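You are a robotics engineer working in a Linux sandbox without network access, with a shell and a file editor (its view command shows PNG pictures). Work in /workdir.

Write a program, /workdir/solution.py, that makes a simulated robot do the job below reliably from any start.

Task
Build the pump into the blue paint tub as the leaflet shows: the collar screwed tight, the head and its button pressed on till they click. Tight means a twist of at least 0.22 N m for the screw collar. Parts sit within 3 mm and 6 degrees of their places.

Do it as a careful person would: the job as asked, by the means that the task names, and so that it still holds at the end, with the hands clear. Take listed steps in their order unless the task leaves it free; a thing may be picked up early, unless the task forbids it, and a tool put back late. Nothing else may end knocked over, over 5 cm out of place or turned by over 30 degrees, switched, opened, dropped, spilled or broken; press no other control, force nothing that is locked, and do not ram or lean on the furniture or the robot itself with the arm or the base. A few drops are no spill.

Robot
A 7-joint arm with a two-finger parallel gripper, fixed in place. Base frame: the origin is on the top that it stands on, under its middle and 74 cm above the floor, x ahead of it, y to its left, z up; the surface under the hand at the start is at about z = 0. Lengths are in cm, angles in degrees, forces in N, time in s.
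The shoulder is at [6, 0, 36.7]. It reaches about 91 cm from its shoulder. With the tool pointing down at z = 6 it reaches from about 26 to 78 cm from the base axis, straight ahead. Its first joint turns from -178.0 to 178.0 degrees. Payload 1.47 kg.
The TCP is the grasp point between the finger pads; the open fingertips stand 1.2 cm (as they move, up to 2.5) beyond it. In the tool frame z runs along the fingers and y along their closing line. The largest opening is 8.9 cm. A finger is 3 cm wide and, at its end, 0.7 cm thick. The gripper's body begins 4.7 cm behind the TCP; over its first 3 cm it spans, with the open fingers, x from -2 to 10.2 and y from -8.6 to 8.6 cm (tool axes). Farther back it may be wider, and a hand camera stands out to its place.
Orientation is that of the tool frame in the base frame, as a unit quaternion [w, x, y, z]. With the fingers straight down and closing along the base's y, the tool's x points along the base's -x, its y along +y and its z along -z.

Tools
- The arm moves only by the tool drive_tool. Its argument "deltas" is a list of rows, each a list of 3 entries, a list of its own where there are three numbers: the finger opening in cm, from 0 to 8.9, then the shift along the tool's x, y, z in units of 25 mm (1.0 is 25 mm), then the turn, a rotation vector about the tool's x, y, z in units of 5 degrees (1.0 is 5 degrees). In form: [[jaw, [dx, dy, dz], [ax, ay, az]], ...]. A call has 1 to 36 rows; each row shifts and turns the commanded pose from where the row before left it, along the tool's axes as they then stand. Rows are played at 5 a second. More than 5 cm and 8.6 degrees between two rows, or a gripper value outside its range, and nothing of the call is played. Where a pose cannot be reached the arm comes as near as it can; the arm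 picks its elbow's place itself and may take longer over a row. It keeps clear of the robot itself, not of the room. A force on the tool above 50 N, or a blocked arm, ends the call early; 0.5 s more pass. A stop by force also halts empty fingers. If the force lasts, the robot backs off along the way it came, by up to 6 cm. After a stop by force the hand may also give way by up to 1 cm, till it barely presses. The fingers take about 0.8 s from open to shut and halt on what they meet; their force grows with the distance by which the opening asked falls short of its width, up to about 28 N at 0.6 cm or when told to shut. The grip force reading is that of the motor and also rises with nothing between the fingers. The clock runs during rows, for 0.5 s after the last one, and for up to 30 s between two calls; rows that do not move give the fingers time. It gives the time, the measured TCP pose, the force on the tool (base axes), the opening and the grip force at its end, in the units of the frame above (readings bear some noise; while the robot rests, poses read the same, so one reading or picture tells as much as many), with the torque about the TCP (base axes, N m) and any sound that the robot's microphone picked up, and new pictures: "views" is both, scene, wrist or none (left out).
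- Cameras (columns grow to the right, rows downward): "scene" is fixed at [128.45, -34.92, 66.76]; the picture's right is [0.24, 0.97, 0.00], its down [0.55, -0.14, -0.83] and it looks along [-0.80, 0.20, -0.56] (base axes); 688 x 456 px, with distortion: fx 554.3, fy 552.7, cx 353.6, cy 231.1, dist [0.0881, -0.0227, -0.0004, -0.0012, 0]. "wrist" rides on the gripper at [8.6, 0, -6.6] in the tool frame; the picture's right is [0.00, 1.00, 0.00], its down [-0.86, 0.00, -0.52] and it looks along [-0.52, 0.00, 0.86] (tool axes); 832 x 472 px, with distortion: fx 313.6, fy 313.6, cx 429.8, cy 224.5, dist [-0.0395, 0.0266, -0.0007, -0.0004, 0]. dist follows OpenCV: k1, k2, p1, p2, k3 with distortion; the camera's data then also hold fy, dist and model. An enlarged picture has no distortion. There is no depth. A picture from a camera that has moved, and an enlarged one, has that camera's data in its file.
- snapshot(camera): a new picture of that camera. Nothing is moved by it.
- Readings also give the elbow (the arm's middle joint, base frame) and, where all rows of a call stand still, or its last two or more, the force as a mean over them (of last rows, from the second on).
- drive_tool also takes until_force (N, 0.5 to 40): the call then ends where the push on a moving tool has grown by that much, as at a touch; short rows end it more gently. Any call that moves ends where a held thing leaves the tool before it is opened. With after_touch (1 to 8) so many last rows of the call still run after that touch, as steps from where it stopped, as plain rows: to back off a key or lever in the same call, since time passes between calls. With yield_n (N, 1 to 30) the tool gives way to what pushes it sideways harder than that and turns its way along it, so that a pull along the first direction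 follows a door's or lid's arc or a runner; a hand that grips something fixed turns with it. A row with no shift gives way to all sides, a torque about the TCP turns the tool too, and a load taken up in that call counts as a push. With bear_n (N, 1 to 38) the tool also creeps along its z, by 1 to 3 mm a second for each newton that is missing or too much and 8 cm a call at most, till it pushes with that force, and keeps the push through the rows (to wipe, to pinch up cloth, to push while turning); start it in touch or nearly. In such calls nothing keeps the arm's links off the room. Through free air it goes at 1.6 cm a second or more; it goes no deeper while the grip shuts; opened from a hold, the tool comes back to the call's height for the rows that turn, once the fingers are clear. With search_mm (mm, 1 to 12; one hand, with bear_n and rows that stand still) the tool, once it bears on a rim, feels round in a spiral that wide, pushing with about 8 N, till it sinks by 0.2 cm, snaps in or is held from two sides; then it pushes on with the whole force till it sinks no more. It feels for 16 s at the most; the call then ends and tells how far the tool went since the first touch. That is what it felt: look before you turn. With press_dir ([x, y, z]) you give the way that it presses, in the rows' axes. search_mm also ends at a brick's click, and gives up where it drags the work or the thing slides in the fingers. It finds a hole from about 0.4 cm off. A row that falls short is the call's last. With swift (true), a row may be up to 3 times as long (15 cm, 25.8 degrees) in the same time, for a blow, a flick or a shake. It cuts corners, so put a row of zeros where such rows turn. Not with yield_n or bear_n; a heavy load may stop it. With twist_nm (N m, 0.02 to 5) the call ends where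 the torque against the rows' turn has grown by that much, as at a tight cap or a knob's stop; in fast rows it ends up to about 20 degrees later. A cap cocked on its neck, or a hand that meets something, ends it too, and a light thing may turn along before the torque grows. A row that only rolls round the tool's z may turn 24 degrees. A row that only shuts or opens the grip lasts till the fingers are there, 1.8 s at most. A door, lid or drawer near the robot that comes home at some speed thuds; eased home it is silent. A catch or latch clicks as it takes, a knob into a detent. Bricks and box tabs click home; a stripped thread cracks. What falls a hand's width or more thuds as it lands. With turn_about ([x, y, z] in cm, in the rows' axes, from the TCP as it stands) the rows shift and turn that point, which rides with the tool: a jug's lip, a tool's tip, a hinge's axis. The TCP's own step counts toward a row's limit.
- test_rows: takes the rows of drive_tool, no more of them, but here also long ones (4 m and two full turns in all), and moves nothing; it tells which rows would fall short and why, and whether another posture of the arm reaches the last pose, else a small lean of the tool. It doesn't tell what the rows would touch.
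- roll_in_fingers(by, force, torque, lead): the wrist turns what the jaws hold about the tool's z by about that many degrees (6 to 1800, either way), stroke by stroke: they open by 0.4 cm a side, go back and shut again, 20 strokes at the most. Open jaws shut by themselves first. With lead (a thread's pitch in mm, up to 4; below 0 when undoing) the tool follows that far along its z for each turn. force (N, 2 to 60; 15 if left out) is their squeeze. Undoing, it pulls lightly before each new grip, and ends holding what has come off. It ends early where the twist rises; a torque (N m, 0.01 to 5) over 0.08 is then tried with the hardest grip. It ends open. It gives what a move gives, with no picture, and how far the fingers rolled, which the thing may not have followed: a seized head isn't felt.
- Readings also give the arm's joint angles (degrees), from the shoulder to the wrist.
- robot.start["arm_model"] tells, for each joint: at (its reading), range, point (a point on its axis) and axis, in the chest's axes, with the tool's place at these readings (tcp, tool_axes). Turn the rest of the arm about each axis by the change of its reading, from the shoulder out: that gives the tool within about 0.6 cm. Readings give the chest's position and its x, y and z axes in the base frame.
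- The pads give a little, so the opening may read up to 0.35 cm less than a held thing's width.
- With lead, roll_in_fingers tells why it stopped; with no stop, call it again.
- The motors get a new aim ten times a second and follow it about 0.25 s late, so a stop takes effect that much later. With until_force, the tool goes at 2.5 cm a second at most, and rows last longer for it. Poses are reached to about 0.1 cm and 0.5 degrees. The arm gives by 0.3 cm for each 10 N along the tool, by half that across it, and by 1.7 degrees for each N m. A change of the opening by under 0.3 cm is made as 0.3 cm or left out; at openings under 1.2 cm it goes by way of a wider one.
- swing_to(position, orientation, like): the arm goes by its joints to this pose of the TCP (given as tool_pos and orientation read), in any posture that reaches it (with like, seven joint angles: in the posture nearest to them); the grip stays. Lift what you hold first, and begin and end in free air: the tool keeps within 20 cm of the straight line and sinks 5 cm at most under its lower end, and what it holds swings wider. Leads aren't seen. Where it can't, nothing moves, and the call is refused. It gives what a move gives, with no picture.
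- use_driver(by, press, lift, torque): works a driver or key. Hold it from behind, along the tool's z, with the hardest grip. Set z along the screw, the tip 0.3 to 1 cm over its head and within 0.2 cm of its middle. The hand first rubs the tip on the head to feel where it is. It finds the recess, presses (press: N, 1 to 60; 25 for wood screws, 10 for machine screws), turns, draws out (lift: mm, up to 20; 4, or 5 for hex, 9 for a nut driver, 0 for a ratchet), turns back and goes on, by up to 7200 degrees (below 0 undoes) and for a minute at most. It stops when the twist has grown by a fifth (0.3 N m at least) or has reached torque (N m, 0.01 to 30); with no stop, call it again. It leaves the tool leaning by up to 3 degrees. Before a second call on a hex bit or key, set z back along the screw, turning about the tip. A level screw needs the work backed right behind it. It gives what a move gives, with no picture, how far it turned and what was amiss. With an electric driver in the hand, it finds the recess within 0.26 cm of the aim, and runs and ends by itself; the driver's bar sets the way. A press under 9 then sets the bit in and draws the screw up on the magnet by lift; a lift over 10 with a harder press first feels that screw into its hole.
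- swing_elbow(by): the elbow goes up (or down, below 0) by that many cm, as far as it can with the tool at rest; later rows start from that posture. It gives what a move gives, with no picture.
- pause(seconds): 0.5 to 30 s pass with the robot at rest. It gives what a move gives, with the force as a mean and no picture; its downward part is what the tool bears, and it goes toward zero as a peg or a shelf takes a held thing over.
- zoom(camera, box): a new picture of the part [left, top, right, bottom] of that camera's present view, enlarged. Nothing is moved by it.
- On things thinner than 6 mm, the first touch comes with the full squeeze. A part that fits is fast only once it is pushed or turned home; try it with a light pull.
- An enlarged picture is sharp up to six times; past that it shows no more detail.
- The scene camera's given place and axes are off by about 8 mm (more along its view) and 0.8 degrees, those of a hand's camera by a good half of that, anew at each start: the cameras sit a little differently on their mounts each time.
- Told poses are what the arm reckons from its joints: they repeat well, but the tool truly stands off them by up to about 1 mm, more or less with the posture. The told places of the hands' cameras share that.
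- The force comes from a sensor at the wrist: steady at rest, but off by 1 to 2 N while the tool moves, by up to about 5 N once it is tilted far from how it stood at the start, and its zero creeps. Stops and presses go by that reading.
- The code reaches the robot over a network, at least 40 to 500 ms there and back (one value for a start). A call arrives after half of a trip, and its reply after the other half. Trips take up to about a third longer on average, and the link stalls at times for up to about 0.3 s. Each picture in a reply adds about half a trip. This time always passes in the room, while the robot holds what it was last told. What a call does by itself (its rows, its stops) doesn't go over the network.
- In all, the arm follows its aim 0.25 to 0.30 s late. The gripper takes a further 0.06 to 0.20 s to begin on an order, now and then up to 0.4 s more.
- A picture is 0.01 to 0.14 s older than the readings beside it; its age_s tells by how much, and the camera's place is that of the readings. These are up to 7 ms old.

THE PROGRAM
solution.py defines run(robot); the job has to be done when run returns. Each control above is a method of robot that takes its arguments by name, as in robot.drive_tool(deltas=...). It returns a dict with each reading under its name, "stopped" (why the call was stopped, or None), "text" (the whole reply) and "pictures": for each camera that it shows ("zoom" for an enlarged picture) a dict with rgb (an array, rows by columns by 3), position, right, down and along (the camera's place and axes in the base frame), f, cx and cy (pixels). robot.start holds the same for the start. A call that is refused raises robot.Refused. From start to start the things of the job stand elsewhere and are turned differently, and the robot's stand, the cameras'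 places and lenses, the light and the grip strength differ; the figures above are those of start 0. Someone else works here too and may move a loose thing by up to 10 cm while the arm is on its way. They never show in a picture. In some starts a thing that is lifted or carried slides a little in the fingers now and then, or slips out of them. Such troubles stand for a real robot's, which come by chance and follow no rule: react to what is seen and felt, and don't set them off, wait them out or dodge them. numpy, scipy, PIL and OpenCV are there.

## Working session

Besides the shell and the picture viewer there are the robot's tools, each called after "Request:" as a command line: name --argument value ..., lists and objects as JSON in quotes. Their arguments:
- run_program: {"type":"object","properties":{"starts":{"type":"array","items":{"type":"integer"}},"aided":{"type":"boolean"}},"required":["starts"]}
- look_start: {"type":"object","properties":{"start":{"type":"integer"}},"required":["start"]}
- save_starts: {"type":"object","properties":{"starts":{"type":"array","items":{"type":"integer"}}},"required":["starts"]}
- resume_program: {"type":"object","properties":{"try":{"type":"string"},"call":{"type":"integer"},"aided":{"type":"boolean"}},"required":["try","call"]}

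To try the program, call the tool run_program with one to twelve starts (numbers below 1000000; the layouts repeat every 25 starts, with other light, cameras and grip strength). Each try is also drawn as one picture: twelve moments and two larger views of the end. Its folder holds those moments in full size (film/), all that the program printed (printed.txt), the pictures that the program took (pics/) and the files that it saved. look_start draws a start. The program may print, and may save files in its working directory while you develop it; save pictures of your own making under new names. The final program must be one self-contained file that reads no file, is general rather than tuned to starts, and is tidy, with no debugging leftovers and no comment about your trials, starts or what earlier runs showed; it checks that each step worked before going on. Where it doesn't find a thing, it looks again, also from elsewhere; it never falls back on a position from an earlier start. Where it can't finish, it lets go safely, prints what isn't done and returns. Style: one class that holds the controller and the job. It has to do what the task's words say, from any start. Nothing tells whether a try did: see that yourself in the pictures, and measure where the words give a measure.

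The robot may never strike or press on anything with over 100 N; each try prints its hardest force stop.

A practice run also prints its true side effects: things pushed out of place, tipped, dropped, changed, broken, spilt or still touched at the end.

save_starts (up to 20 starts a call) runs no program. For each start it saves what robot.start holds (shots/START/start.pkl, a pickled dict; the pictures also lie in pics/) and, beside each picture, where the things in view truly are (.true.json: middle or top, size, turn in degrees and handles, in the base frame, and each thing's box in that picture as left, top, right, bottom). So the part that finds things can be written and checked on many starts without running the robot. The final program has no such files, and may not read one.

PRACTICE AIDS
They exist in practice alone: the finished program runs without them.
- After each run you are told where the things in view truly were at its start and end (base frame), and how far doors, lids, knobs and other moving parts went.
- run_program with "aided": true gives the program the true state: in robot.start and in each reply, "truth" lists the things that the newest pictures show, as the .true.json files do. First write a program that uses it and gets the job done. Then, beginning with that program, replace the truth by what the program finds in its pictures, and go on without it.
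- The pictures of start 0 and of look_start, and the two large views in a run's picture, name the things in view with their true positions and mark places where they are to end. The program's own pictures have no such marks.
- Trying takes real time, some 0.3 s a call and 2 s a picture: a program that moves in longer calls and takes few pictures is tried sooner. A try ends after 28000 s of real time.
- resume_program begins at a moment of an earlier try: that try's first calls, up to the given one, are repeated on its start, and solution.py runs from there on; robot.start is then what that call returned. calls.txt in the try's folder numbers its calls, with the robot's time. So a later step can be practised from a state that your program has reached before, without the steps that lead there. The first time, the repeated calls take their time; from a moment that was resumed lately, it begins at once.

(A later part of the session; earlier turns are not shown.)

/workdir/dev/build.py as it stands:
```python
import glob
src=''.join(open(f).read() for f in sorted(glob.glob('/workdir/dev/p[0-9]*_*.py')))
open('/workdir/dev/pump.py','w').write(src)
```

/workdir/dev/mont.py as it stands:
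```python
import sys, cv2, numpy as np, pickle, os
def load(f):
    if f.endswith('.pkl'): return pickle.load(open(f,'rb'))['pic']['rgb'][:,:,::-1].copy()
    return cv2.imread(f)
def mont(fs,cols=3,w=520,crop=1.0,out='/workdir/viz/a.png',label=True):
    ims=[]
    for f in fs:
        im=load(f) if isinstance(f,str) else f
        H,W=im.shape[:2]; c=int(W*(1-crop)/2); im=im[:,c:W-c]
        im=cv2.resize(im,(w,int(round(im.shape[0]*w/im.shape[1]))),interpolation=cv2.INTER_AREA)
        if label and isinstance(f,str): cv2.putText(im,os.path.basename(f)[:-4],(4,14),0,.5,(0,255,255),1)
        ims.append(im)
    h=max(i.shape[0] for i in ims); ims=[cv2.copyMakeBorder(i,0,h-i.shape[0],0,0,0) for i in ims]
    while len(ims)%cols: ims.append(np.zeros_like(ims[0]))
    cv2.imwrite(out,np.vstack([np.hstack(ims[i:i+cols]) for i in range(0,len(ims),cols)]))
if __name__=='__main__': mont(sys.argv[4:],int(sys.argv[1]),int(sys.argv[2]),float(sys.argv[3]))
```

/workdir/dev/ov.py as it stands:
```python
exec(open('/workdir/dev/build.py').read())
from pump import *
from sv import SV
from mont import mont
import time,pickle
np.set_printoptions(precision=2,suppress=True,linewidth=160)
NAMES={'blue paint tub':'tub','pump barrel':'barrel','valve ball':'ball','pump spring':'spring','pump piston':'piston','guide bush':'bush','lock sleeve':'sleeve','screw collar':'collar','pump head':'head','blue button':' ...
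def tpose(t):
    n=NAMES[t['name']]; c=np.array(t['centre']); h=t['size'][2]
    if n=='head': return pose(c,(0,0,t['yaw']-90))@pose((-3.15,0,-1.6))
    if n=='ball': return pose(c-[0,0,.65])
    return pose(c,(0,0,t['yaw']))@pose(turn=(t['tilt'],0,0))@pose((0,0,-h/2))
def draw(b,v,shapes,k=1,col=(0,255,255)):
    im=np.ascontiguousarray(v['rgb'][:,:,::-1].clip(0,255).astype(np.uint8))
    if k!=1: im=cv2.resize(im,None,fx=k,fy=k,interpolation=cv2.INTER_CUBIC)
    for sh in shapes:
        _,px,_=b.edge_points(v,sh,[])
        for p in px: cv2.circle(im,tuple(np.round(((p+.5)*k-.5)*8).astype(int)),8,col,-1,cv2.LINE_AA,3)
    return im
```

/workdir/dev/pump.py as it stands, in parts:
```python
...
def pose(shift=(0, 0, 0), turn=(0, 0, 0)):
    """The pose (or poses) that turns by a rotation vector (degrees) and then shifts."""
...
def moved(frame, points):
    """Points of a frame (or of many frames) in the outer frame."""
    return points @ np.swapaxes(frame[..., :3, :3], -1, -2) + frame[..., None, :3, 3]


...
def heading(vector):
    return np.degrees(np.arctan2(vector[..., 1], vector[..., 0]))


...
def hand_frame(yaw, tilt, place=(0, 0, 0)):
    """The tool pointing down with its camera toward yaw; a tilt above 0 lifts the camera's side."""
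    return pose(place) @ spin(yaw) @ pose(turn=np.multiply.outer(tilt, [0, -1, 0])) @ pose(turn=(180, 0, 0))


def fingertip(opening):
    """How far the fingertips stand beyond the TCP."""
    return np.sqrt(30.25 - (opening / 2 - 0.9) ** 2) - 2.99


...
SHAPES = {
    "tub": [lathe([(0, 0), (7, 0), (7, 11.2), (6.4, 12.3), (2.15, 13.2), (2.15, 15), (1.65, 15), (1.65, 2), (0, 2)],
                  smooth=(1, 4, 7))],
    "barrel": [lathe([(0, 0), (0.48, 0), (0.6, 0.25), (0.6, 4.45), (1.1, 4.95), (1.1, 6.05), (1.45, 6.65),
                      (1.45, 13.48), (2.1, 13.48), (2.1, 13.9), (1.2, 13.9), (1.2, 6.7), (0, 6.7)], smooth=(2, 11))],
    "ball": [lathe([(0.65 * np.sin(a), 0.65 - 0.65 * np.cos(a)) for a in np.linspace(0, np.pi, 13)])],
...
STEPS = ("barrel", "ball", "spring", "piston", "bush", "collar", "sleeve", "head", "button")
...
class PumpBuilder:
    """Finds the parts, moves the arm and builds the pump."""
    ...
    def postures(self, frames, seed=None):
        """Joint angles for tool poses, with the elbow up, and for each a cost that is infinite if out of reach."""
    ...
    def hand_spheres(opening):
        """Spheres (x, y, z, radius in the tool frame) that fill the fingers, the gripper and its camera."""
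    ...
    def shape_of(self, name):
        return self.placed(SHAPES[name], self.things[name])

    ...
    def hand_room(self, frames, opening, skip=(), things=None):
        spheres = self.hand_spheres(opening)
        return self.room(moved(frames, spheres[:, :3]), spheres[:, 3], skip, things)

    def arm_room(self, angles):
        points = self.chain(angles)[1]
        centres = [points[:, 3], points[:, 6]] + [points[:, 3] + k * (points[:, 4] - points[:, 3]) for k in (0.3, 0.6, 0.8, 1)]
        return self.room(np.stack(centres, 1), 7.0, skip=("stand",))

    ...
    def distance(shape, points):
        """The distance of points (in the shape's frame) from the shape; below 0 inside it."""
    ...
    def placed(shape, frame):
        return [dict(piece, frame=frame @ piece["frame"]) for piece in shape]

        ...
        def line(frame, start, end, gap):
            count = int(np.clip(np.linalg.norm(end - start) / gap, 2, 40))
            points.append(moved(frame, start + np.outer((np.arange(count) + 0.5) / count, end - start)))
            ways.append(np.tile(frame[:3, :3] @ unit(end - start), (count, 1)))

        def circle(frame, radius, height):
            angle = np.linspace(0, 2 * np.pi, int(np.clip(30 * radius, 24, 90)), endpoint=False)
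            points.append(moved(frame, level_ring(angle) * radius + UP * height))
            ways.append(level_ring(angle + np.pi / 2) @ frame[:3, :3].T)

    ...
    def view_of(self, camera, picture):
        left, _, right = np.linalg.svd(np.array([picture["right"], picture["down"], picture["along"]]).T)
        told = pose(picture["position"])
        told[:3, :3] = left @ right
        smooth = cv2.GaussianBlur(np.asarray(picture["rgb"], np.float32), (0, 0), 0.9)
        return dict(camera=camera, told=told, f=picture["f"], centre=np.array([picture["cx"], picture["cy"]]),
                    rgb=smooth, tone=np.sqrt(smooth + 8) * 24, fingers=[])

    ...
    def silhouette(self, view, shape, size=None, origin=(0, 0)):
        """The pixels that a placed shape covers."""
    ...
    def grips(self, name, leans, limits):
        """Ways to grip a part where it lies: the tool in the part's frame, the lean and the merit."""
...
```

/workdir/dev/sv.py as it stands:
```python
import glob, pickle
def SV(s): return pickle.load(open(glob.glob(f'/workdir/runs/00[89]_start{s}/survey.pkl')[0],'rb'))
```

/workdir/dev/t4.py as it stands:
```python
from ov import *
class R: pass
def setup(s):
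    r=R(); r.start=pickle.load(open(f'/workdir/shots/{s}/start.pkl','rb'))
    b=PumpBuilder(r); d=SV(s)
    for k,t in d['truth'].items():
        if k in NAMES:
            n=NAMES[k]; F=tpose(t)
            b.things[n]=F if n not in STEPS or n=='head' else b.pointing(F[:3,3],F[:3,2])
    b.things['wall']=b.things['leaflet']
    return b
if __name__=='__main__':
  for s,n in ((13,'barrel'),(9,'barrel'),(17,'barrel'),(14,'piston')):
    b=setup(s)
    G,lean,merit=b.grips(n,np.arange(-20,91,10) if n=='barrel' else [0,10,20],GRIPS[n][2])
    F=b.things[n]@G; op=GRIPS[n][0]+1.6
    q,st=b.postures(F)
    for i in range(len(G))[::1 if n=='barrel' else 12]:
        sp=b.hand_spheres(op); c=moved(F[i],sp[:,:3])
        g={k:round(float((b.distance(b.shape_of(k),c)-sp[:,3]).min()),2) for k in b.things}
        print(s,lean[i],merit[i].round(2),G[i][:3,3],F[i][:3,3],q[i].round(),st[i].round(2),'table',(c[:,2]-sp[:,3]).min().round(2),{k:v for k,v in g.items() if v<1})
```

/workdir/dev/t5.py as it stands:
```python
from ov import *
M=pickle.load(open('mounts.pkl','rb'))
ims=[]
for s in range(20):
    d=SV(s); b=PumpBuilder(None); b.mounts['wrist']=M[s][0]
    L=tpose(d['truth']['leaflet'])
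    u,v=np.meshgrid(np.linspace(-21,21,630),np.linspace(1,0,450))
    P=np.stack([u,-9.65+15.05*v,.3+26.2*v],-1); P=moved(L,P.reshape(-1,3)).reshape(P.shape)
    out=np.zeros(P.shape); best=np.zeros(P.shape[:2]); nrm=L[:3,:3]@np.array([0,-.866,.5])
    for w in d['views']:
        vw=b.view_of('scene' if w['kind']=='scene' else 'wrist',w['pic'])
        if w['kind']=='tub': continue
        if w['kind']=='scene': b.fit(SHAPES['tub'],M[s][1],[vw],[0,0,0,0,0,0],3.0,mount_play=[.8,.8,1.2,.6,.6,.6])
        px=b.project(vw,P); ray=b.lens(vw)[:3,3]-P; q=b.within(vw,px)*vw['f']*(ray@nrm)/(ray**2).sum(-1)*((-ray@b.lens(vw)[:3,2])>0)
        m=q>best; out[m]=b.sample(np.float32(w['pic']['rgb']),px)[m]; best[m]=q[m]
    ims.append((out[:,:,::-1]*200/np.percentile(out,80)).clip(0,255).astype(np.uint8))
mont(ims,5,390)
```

View /workdir/viz/a.png

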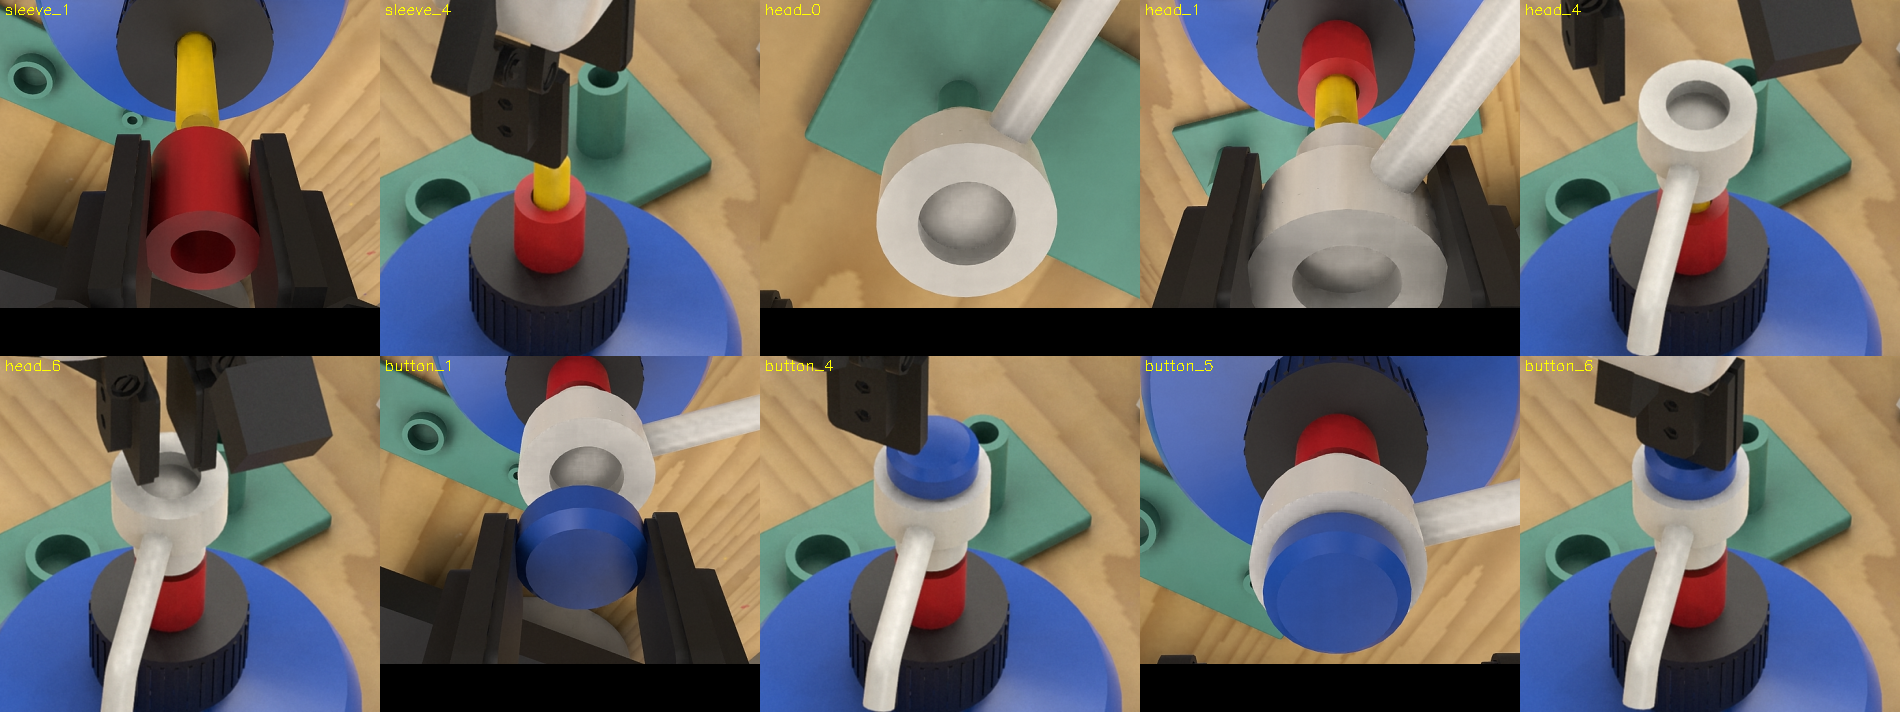

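```bash
cd /workdir/dev; cat >> ov.py <<'E'
class Fake:
    def __init__(s,k): s.start=pickle.load(open(f'/workdir/shots/{k}/start.pkl','rb'))
def offline(k):
    b=PumpBuilder(Fake(k)); b.mounts['wrist']=pickle.load(open('/workdir/dev/mounts.pkl','rb'))[k][0]; return b
E
sed -i 's/b=PumpBuilder(None)/b=offline(s)/' t5.py; python t5.py && python -c "
import cv2; im=cv2.imread('/workdir/viz/a.png'); print(im.shape)"
```

```text
(1116, 1950, 3)
```

View /workdir/viz/a.png

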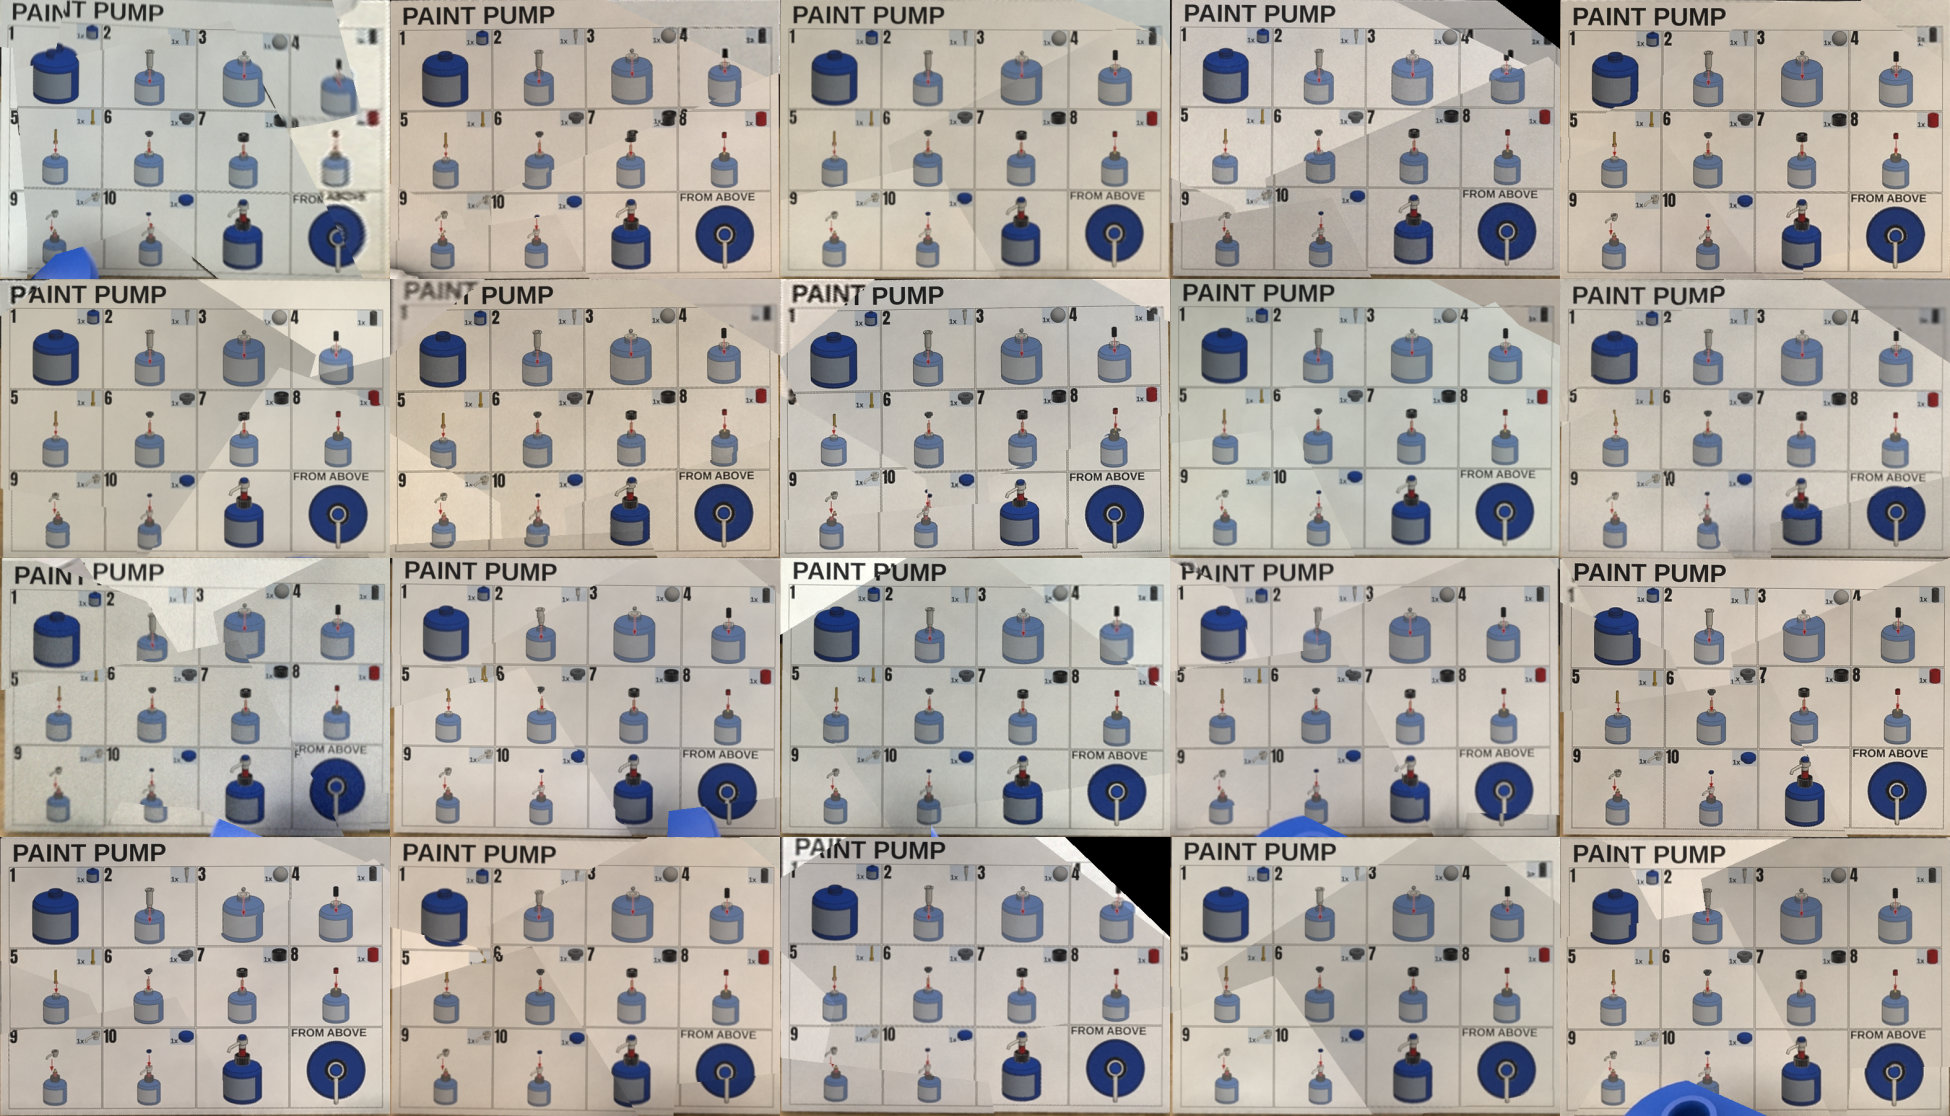

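```bash
cd /workdir/dev; cat > t6.py <<'E'
from ov import *
import matplotlib; matplotlib.use('Agg'); import matplotlib.pyplot as plt
S={}; W=[]
def feats(rgb):
    L=np.log(rgb+6); return np.stack([L[...,0]-L[...,1],L[...,2]-L[...,1],L[...,1]],-1)
for s in range(20):
    d=SV(s); b=offline(s); T={NAMES[k]:tpose(t) for k,t in d['truth'].items() if k in NAMES}
    for w in d['views']:
        if w['kind']!='survey': continue
        v=b.view_of('wrist',w['pic']); f=feats(v['rgb'])
        wood=(f[...,0]>.1)&(f[...,0]<.45)&(f[...,1]<-.3)&(f[...,1]>-.9)
        if wood.mean()<.05: continue
        m=np.median(f[wood],0); W.append(m); f=f-m
        sil={n:b.silhouette(v,b.placed(SHAPES[n],T[n])) for n in T}
        big=sil['tub']|sil['leaflet']
        for n in T:
            k=cv2.erode(sil[n].astype(np.uint8),np.ones((5,5),np.uint8))>0
            if n not in('tub','leaflet'): k&=~big
            if 'rack' in n:
                for o in STEPS: k&=~sil[o]
            p=f[k]
            if len(p): S.setdefault(n,[]).append(p[np.random.randint(len(p),size=40)])
        p=f[cv2.erode(wood.astype(np.uint8),np.ones((9,9),np.uint8))>0]; S.setdefault('wood',[]).append(p[np.random.randint(len(p),size=80)])
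W=np.array(W); print('wood',np.percentile(W,[0,5,50,95,100],axis=0))
fig,ax=plt.subplots(1,2,figsize=(18,9))
col=dict(wood='tan',barrel='c',head='c',ball='m',spring='orange',piston='y',bush='gray',collar='k',sleeve='r',button='b',tub='navy',leaflet='pink'); 
for n,p in S.items():
    p=np.vstack(p); print(n,len(p),np.percentile(p,[5,50,95],axis=0).T.round(2).tolist())
    if n in('tub','leaflet'): continue
    ax[0].plot(p[:,0],p[:,1],'.',ms=2,c=col.get(n,'g')); ax[1].plot(p[:,2],p[:,1],'.',ms=2,c=col.get(n,'g'))
ax[0].grid(); ax[1].grid(); plt.tight_layout(); plt.savefig('/workdir/viz/a.png',dpi=85)
E
python t6.py
```

```text
Traceback (most recent call last):
  File "/workdir/dev/t6.py", line 2, in <module>
    import matplotlib; matplotlib.use('Agg'); import matplotlib.pyplot as plt
    ^^^^^^^^^^^^^^^^^
ModuleNotFoundError: No module named 'matplotlib'
```

View /workdir/viz/a.png

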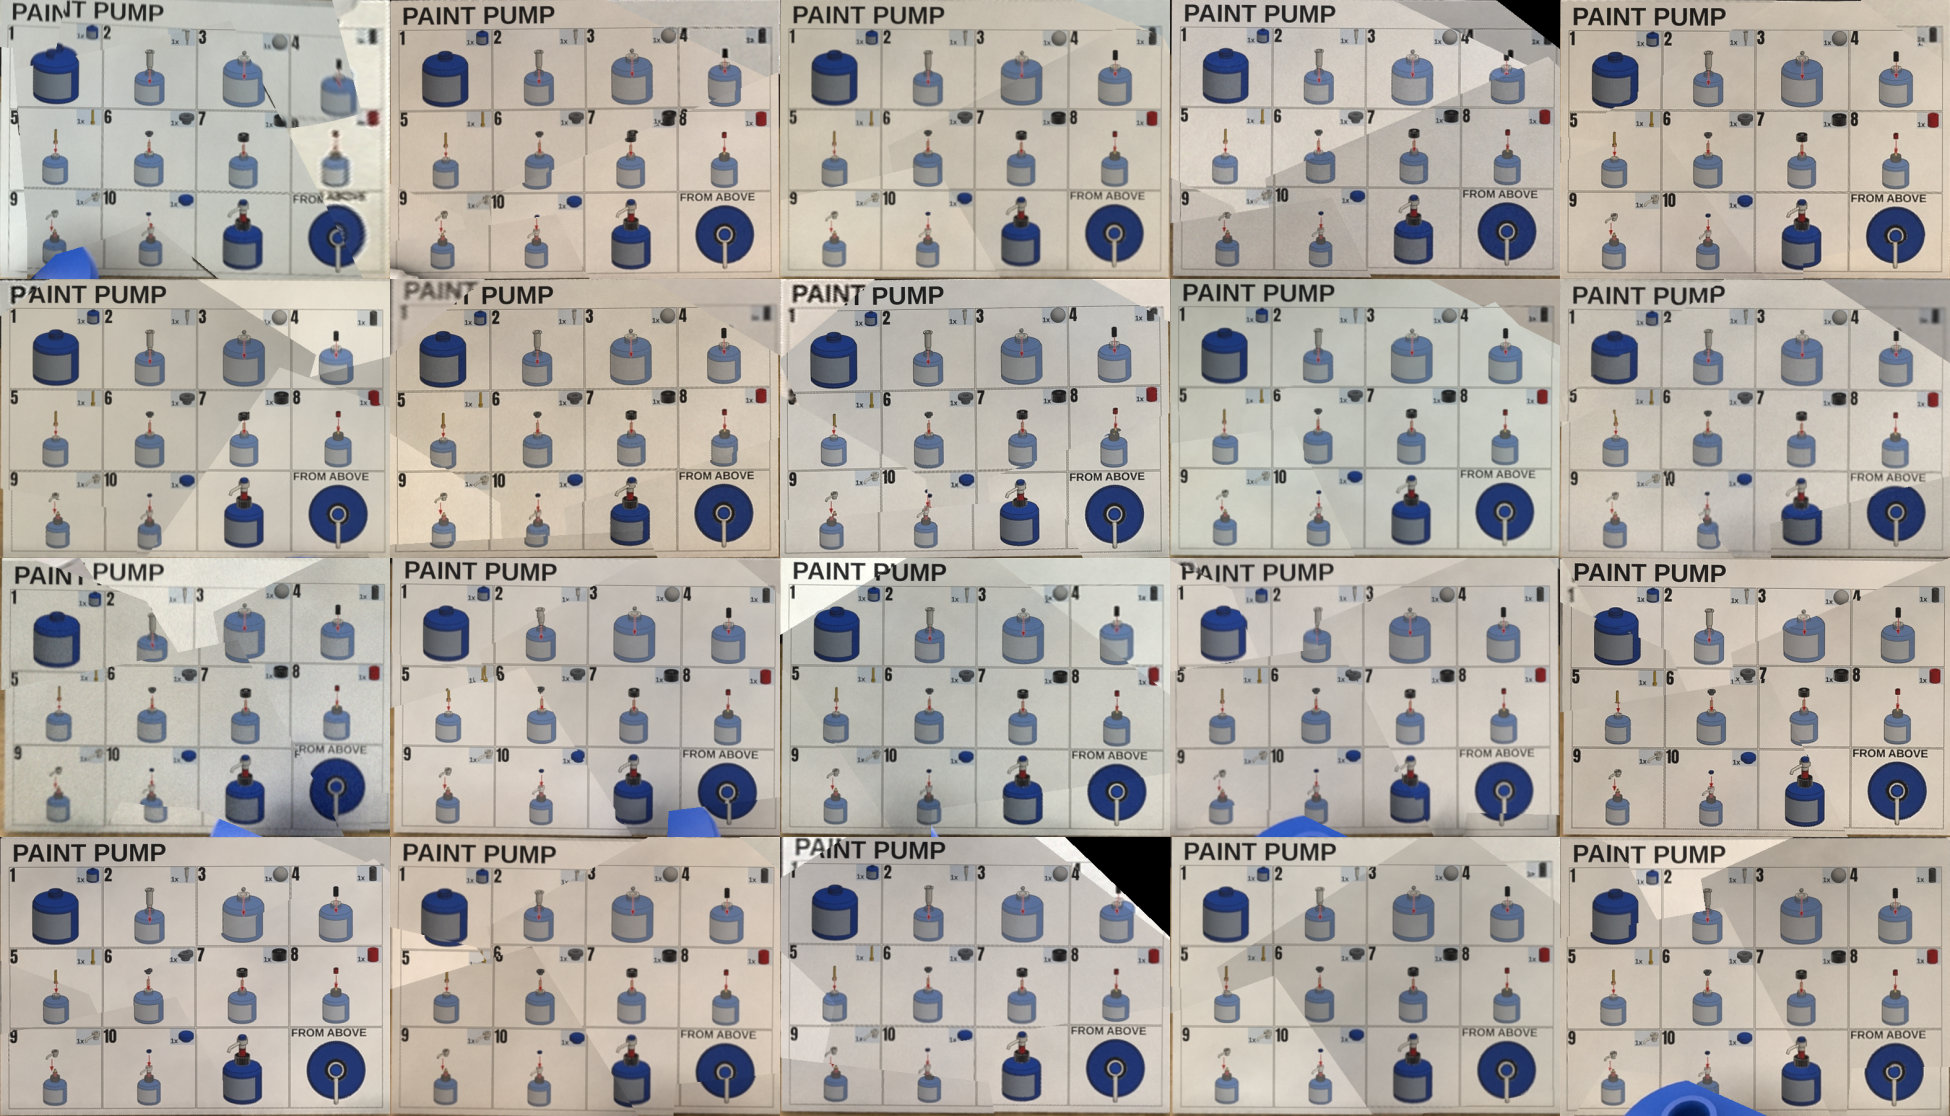

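```bash
cd /workdir/dev; python - <<'E'
s=open('t6.py').read()
s=s.replace("import matplotlib; matplotlib.use('Agg'); import matplotlib.pyplot as plt\n","")
s=s[:s.index('fig,ax')]+'''
im=np.full((600,1200,3),255,np.uint8)
col=dict(wood=(100,160,200),barrel=(255,255,0),head=(200,200,0),ball=(255,0,255),spring=(0,128,255),piston=(0,220,220),bush=(128,128,128),collar=(0,0,0),sleeve=(0,0,255),button=(255,0,0))
for k in np.arange(-2,2.1,.5):
    cv2.line(im,(0,int(350-k*170)),(1200,int(350-k*170)),(220,220,220)); cv2.line(im,(int(280+k*170),0),(int(280+k*170),600),(220,220,220))
for n,p in S.items():
    p=np.vstack(p); print(n,len(p),np.percentile(p,[5,50,95],axis=0).T.round(2).astype(float).round(2).tolist())
    if n in('tub','leaflet'): continue
    for a,bb,l in p[::2]:
        cv2.circle(im,(int(280+a*170),int(350-bb*170)),1,col.get(n,(0,160,0))); cv2.circle(im,(int(1050+l*170),int(350-bb*170)),1,col.get(n,(0,160,0)))
cv2.imwrite('/workdir/viz/a.png',im)
'''
open('t6.py','w').write(s)
E
python t6.py
```

```text
wood [[ 0.15 -0.47  4.32]
 [ 0.17 -0.45  4.57]
 [ 0.21 -0.42  4.88]
 [ 0.25 -0.38  5.08]
 [ 0.26 -0.36  5.2 ]]
tub 3560 [[-0.86, -0.52, -0.07], [0.28, 1.0, 1.15], [-0.95, -0.46, 0.12]]
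piston 2200 [[-0.03, 0.02, 0.08], [-2.05, -1.14, -0.26], [-0.39, -0.02, 0.29]]
bush 2320 [[-0.24, -0.22, -0.1], [0.29, 0.45, 0.48], [-1.36, -0.14, -0.05]]
head 2040 [[-0.21, -0.19, -0.13], [0.28, 0.38, 0.4], [-0.12, 0.35, 0.59]]
leaflet 4000 [[-0.38, -0.18, -0.14], [0.32, 0.36, 0.69], [-0.75, 0.13, 0.49]]
peg rack 3560 [[-0.69, -0.64, -0.5], [0.24, 0.3, 0.32], [-0.38, -0.0, 0.22]]
well rack 2520 [[-0.7, -0.61, -0.49], [0.24, 0.3, 0.31], [-0.65, -0.03, 0.12]]
wood 9600 [[-0.02, 0.0, 0.04], [-0.06, -0.0, 0.07], [-0.36, 0.01, 0.17]]
button 2080 [[-0.84, -0.56, -0.3], [0.82, 1.01, 1.13], [-0.95, -0.48, -0.27]]
barrel 2720 [[-0.2, -0.18, -0.11], [0.29, 0.37, 0.4], [-0.28, 0.3, 0.52]]
ball 1960 [[-0.21, -0.16, -0.0], [0.05, 0.35, 0.41], [-0.46, -0.07, 0.41]]
collar 2160 [[-0.22, -0.18, 0.04], [-0.04, 0.4, 0.44], [-1.84, -0.96, -0.65]]
spring 2600 [[-0.21, -0.14, 0.01], [0.02, 0.32, 0.41], [-1.59, -0.42, 0.17]]
sleeve 2040 [[0.54, 0.97, 1.56], [0.01, 0.41, 0.51], [-2.63, -1.04, -0.66]]
```

```bash
cd /workdir/dev; cat > t7.py <<'E'
from t4 import *
for s,n in ((19,'spring'),(1,'spring'),(0,'spring'),(13,'button')):
    b=setup(s)
    G,lean,merit=b.grips(n,np.arange(-70,91,10),(-9,99))
    F=b.things[n]@G; op=GRIPS[n][0]+1.2
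    q,st=b.postures(F); ar=b.arm_room(q); hr=b.hand_room(F,op)
    print(s,n,b.things[n][:3,3],np.isfinite(st).sum())
    for i in np.argsort(-np.where(np.isfinite(st),np.minimum(hr,ar),-99))[:6]:
        sp=b.hand_spheres(op); c=moved(F[i],sp[:,:3])
        g={k:(round(float((b.distance(b.shape_of(k),c)-sp[:,3]).min()),2),sp[(b.distance(b.shape_of(k),c)-sp[:,3]).argmin()].round(1).tolist()) for k in b.things}
        print('  ',lean[i],merit[i].round(2),heading(F[i][:3,1]).round()+90,q[i].round(),st[i].round(2),'arm',ar[i].round(1),'hand',hr[i].round(2),{k:v for k,v in g.items() if v[0]<1})
E
python t7.py
```

```text
19 spring [73.5 38.9  0. ] 132
   30 1.01 75.0 [ 25.  81.   0.  42.  35.  42. -73.] 0.55 arm 2.5 hand -1.86 {'spring': (0.55, [0.0, 2.3, 0.3, 0.6]), 'leaflet': (-1.46, [0.0, -4.2, -3.6, 1.9])}
   -30 1.01 255.0 [ 25.  81.   0.  42.  35.  42. 107.] 0.59 arm 2.5 hand -1.86 {'spring': (0.55, [0.0, -2.3, 0.3, 0.6]), 'head': (-0.76, [9.4, 0.0, -7.8, 2.9]), 'leaflet': (-1.46, [0.0, 4.2, -3.6, 1.9]), 'peg rack': (0.67, [9.4, 0.0, -7.8, 2.9])}
   40 1.06 75.0 [ 24.  79.   0.  50.  55.  37. -92.] 0.3 arm 0.4 hand -1.95 {'spring': (0.56, [0.0, -2.3, 0.3, 0.6]), 'head': (0.79, [-4.2, -1.0, -10.6, 2.7]), 'leaflet': (-1.55, [0.0, -4.2, -3.6, 1.9])}
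   -40 1.06 255.0 [24. 79.  0. 50. 55. 37. 88.] 0.3 arm 0.4 hand -1.95 {'spring': (0.56, [0.0, 2.3, 0.3, 0.6]), 'head': (-0.21, [6.0, 0.0, -11.0, 2.4]), 'leaflet': (-1.55, [0.0, 4.2, -3.6, 1.9]), 'peg rack': (-0.76, [9.4, 0.0, -7.8, 2.9])}
   30 1.05 60.0 [ 28.  76.   0.  54.  34.  28. -59.] 0.11 arm 1.1 hand -2.0 {'spring': (0.55, [0.0, 2.3, 0.3, 0.6]), 'leaflet': (-1.6, [0.0, -5.1, -6.0, 2.0])}
   -30 1.05 240.0 [ 28.  76.   0.  54.  34.  28. 121.] 0.18 arm 1.1 hand -2.0 {'spring': (0.55, [0.0, -2.3, 0.3, 0.6]), 'head': (-0.79, [9.4, 0.0, -7.8, 2.9]), 'leaflet': (-1.6, [0.0, 5.1, -6.0, 2.0]), 'peg rack': (0.15, [9.4, 0.0, -7.8, 2.9])}
1 spring [83.7 28.6  0. ] 50
   40 1.06 45.0 [ 15.  90.  10.  34.  27.  24. -55.] 1.15 arm 2.2 hand 0.56 {'spring': (0.56, [0.0, -2.3, 0.3, 0.6]), 'head': (0.65, [0.0, -4.2, -3.6, 1.9])}
   50 1.01 45.0 [ 19.  86.   1.  41.  72.  20. -89.] 0.75 arm 2.3 hand 0.55 {'spring': (0.55, [0.0, -2.3, 1.3, 0.6])}
   40 1.02 45.0 [ 16.  89.   6.  34.  32.  25. -56.] 1.1 arm 2.9 hand 0.55 {'spring': (0.55, [0.0, -2.3, 0.3, 0.6]), 'head': (0.66, [0.0, -4.2, -3.6, 1.9])}
   50 1.05 45.0 [ 19.  88.   1.  38.  71.  21. -88.] 0.94 arm 1.8 hand 0.55 {'spring': (0.55, [0.8, 2.3, 0.3, 0.6])}
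   60 1.04 45.0 [  17.   90.    2.   36.   95.   22. -113.] 1.3 arm 0.9 hand 0.55 {'spring': (0.55, [0.0, 2.3, 0.3, 0.6])}
   -40 1.02 225.0 [ 16.  89.   6.  34.  33.  25. 124.] 1.18 arm 2.9 hand 0.31 {'spring': (0.55, [0.0, -2.3, 0.3, 0.6]), 'head': (0.66, [0.0, 4.2, -3.6, 1.9]), 'peg rack': (0.31, [9.4, 0.0, -7.8, 2.9])}
0 spring [33.68 -0.1   1.  ] 12
   80 0.92 72.0 [ -0.  21.  -1. 156. -56.  11. -18.] 0.21 arm 7.2 hand 0.59 {'spring': (0.59, [0.8, -2.3, 1.3, 0.6]), 'peg rack': (0.75, [-1.2, -2.0, 2.1, 0.4])}
   90 1.01 72.0 [  2.  21.   0. 163.  -0.  -5. -70.] 0.41 arm 7.2 hand 0.58 {'spring': (0.58, [0.8, 2.3, 1.3, 0.6]), 'peg rack': (0.69, [-1.2, -2.0, 2.1, 0.4])}
   -40 0.3 252.0 [ 37.  37. -10. 135. -35.  53. 167.] 1.28 arm 4.0 hand 0.54 {'spring': (0.6, [-0.8, -2.3, 1.3, 0.6]), 'sleeve': (0.8, [0.0, -3.2, -2.2, 1.6]), 'peg rack': (0.54, [-0.4, 2.0, 2.1, 0.4])}
   -50 0.32 252.0 [ 29.  30.  -8. 142. -40.  43. 167.] 1.27 arm 4.8 hand 0.49 {'spring': (0.6, [-0.8, 2.3, 1.3, 0.6]), 'peg rack': (0.49, [0.4, 2.0, 2.1, 0.4])}
   -70 0.39 252.0 [  6.  21.  -0. 153. -53.  23. 166.] 1.23 arm 7.2 hand 0.31 {'spring': (0.6, [-1.2, 2.0, 2.1, 0.4]), 'peg rack': (0.31, [0.4, 2.0, 2.1, 0.4])}
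   70 0.39 72.0 [  6.  21.  -0. 153. -53.  23. -14.] 0.14 arm 7.2 hand 0.31 {'spring': (0.6, [0.4, 2.0, 2.1, 0.4]), 'peg rack': (0.31, [-0.4, -2.0, 2.1, 0.4])}
13 button [17.8  11.9   0.05] 249
   40 0.91 180.0 [   3.   27.   19.  155.   11.   37. -167.] 1.5 arm 1.3 hand 0.59 {'button': (0.59, [-0.8, 2.8, 1.2, 0.6])}
   40 0.91 165.0 [  -6.   26.   23.  159.   20.   33. -167.] 1.69 arm 3.3 hand 0.59 {'button': (0.59, [-0.8, -2.8, 1.2, 0.6])}
   40 0.91 150.0 [ -18.   27.   29.  162.   28.   28. -167.] 2.04 arm 4.8 hand 0.59 {'button': (0.59, [-0.8, -2.8, 1.2, 0.6])}
   -20 0.91 0.0 [ 45.  16.   0. 168.  54.  17.  -9.] 0.76 arm 5.1 hand 0.59 {'button': (0.59, [0.8, 2.8, 1.2, 0.6])}
   -20 0.91 -15.0 [ 43.  16.   1. 168.  69.  18. -10.] 0.82 arm 5.8 hand 0.59 {'button': (0.59, [0.8, -2.8, 1.2, 0.6])}
   30 0.91 195.0 [  13.   21.   19.  162.    4.   27. -167.] 1.72 arm 2.3 hand 0.59 {'button': (0.59, [-0.8, 2.8, 1.2, 0.6])}
```

```bash
cd /workdir/dev; cat > t7.py <<'E'
from t4 import *
b=setup(19); n='spring'; P=b.things[n]
res=[]
for roll in (0,10,-10,20,-20):
  for h in (2.0,3.0):
    yaw,lean=[x.ravel() for x in np.meshgrid(np.arange(0,360,7.5),np.arange(-75,76,5.))]
    F=hand_frame(yaw,lean,P[:3,3]+[0,0,h])@pose(turn=(roll,0,0))@pose((0,0,-(fingertip(2)-.9)))
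    op=2.9
    q,st=b.postures(F); ok=np.isfinite(st); F,q,yaw,lean=F[ok],q[ok],yaw[ok],lean[ok]; ar=b.arm_room(q); hr=b.hand_room(F,op,skip=['spring'])
    for i in np.argsort(-np.minimum(hr,ar))[:2]:
        sp=b.hand_spheres(op); c=moved(F[i],sp[:,:3])
        g={k:(round(float((b.distance(b.shape_of(k),c)-sp[:,3]).min()),2),sp[(b.distance(b.shape_of(k),c)-sp[:,3]).argmin()].round(1).tolist()) for k in b.things if k!=n}
        print(roll,h,'lean',lean[i],'yaw',yaw[i],q[i].round(),'arm',ar[i].round(1),'hand',hr[i].round(2),{k:v for k,v in g.items() if v[0]<1})
E
python t7.py; cd ../runs/005_start9; python ../../dev/mont.py 3 560 0.8 g0_4.pkl g1_4.pkl g2_3.pkl
```

```text
0 2.0 lean -35.0 yaw 247.5 [ 26.  75.   0.  56.  48.  30. 100.] arm 1.4 hand -1.82 {'head': (-1.35, [9.4, 0.0, -7.8, 2.9]), 'leaflet': (-1.42, [0.0, 4.0, -3.6, 1.9]), 'peg rack': (-0.85, [9.4, 0.0, -7.8, 2.9])}
0 2.0 lean 35.0 yaw 67.5 [ 26.  75.   0.  56.  48.  30. -80.] arm 1.4 hand -1.82 {'leaflet': (-1.42, [0.0, -4.0, -3.6, 1.9])}
0 3.0 lean 50.0 yaw 82.5 [  20.   81.    0.   47.   66.   48. -108.] arm -0.8 hand -1.4 {'head': (-0.7, [-4.2, 1.0, -10.6, 2.7]), 'leaflet': (-1.0, [0.0, -4.0, -3.6, 1.9])}
0 3.0 lean -45.0 yaw 262.5 [21. 80.  0. 46. 59. 46. 79.] arm 0.4 hand -1.49 {'head': (-1.15, [6.0, 0.0, -11.0, 2.4]), 'leaflet': (-1.09, [0.0, 4.0, -3.6, 1.9]), 'peg rack': (-0.4, [9.4, 0.0, -7.8, 2.9])}
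10 2.0 lean 15.0 yaw 7.5 [29. 80.  0. 43.  6. 40. 16.] arm -0.8 hand -1.58 {'leaflet': (-1.18, [0.0, -3.0, -7.8, 3.0])}
10 2.0 lean 15.0 yaw 15.0 [29. 81.  0. 40.  9. 42.  6.] arm -0.3 hand -1.69 {'leaflet': (-1.29, [0.0, -3.0, -7.8, 3.0])}
10 3.0 lean 10.0 yaw 352.5 [29. 83.  1. 34.  2. 49. 35.] arm -0.8 hand -1.02 {'leaflet': (-0.62, [0.0, -1.7, -11.5, 4.3])}
10 3.0 lean 50.0 yaw 75.0 [ 18.  88.   2.  34.  60.  55. -97.] arm -1.0 hand -1.06 {'head': (-0.86, [-4.2, 1.0, -10.6, 2.7]), 'leaflet': (-0.66, [0.0, -4.0, -3.6, 1.9])}
-10 2.0 lean -15.0 yaw 187.5 [  29.   80.    0.   43.    6.   40. -164.] arm -0.8 hand -1.6 {'leaflet': (-1.2, [9.4, 0.0, -7.8, 2.9])}
-10 2.0 lean -15.0 yaw 195.0 [  23.   82.   15.   41.  -10.   42. -167.] arm -0.3 hand -1.69 {'leaflet': (-1.29, [0.0, 3.0, -7.8, 3.0])}
-10 3.0 lean 50.0 yaw 97.5 [  20.   83.    0.   43.   65.   51. -116.] arm -1.0 hand -1.15 {'head': (-0.78, [-4.2, -1.0, -10.6, 2.7]), 'leaflet': (-0.75, [0.0, -4.0, -3.6, 1.9])}
-10 3.0 lean 45.0 yaw 97.5 [  21.   81.    0.   44.   59.   48. -112.] arm 0.2 hand -1.23 {'head': (-0.04, [-4.2, -1.0, -10.6, 2.7]), 'leaflet': (-0.83, [0.0, -4.0, -3.6, 1.9])}
20 2.0 lean 5.0 yaw 352.5 [26. 84.  2. 34. 16. 47. 23.] arm 1.2 hand 0.3 {'leaflet': (0.7, [0.0, -3.0, -7.8, 3.0])}
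20 2.0 lean 5.0 yaw 345.0 [27. 81.  0. 40. 17. 42. 30.] arm 0.7 hand -0.13 {'leaflet': (0.27, [-4.2, -1.0, -10.6, 2.7])}
20 3.0 lean 5.0 yaw 352.5 [26. 83.  0. 34. 18. 49. 23.] arm 1.6 hand 0.45 {'leaflet': (0.85, [0.0, -3.0, -7.8, 3.0])}
20 3.0 lean 5.0 yaw 345.0 [27. 79.  0. 42. 17. 42. 30.] arm 1.2 hand 0.37 {'leaflet': (0.77, [-4.2, -1.0, -10.6, 2.7])}
-20 2.0 lean -10.0 yaw 187.5 [  19.   86.   24.   34.   -8.   47. -167.] arm 1.5 hand -0.33 {'leaflet': (0.07, [0.0, 3.0, -7.8, 3.0])}
-20 2.0 lean -15.0 yaw 202.5 [ 24.  85.   3.  34.  22.  48. 166.] arm 2.2 hand -0.78 {'leaflet': (-0.38, [0.0, 5.0, -5.9, 2.0])}
-20 3.0 lean -10.0 yaw 187.5 [  18.   84.   23.   36.   -7.   47. -167.] arm 2.0 hand -0.12 {'leaflet': (0.28, [0.0, 3.0, -7.8, 3.0])}
-20 3.0 lean -15.0 yaw 195.0 [   9.   85.   42.   45.  -32.   42. -167.] arm 2.2 hand -0.64 {'leaflet': (-0.24, [0.0, 5.0, -5.9, 2.0])}
```

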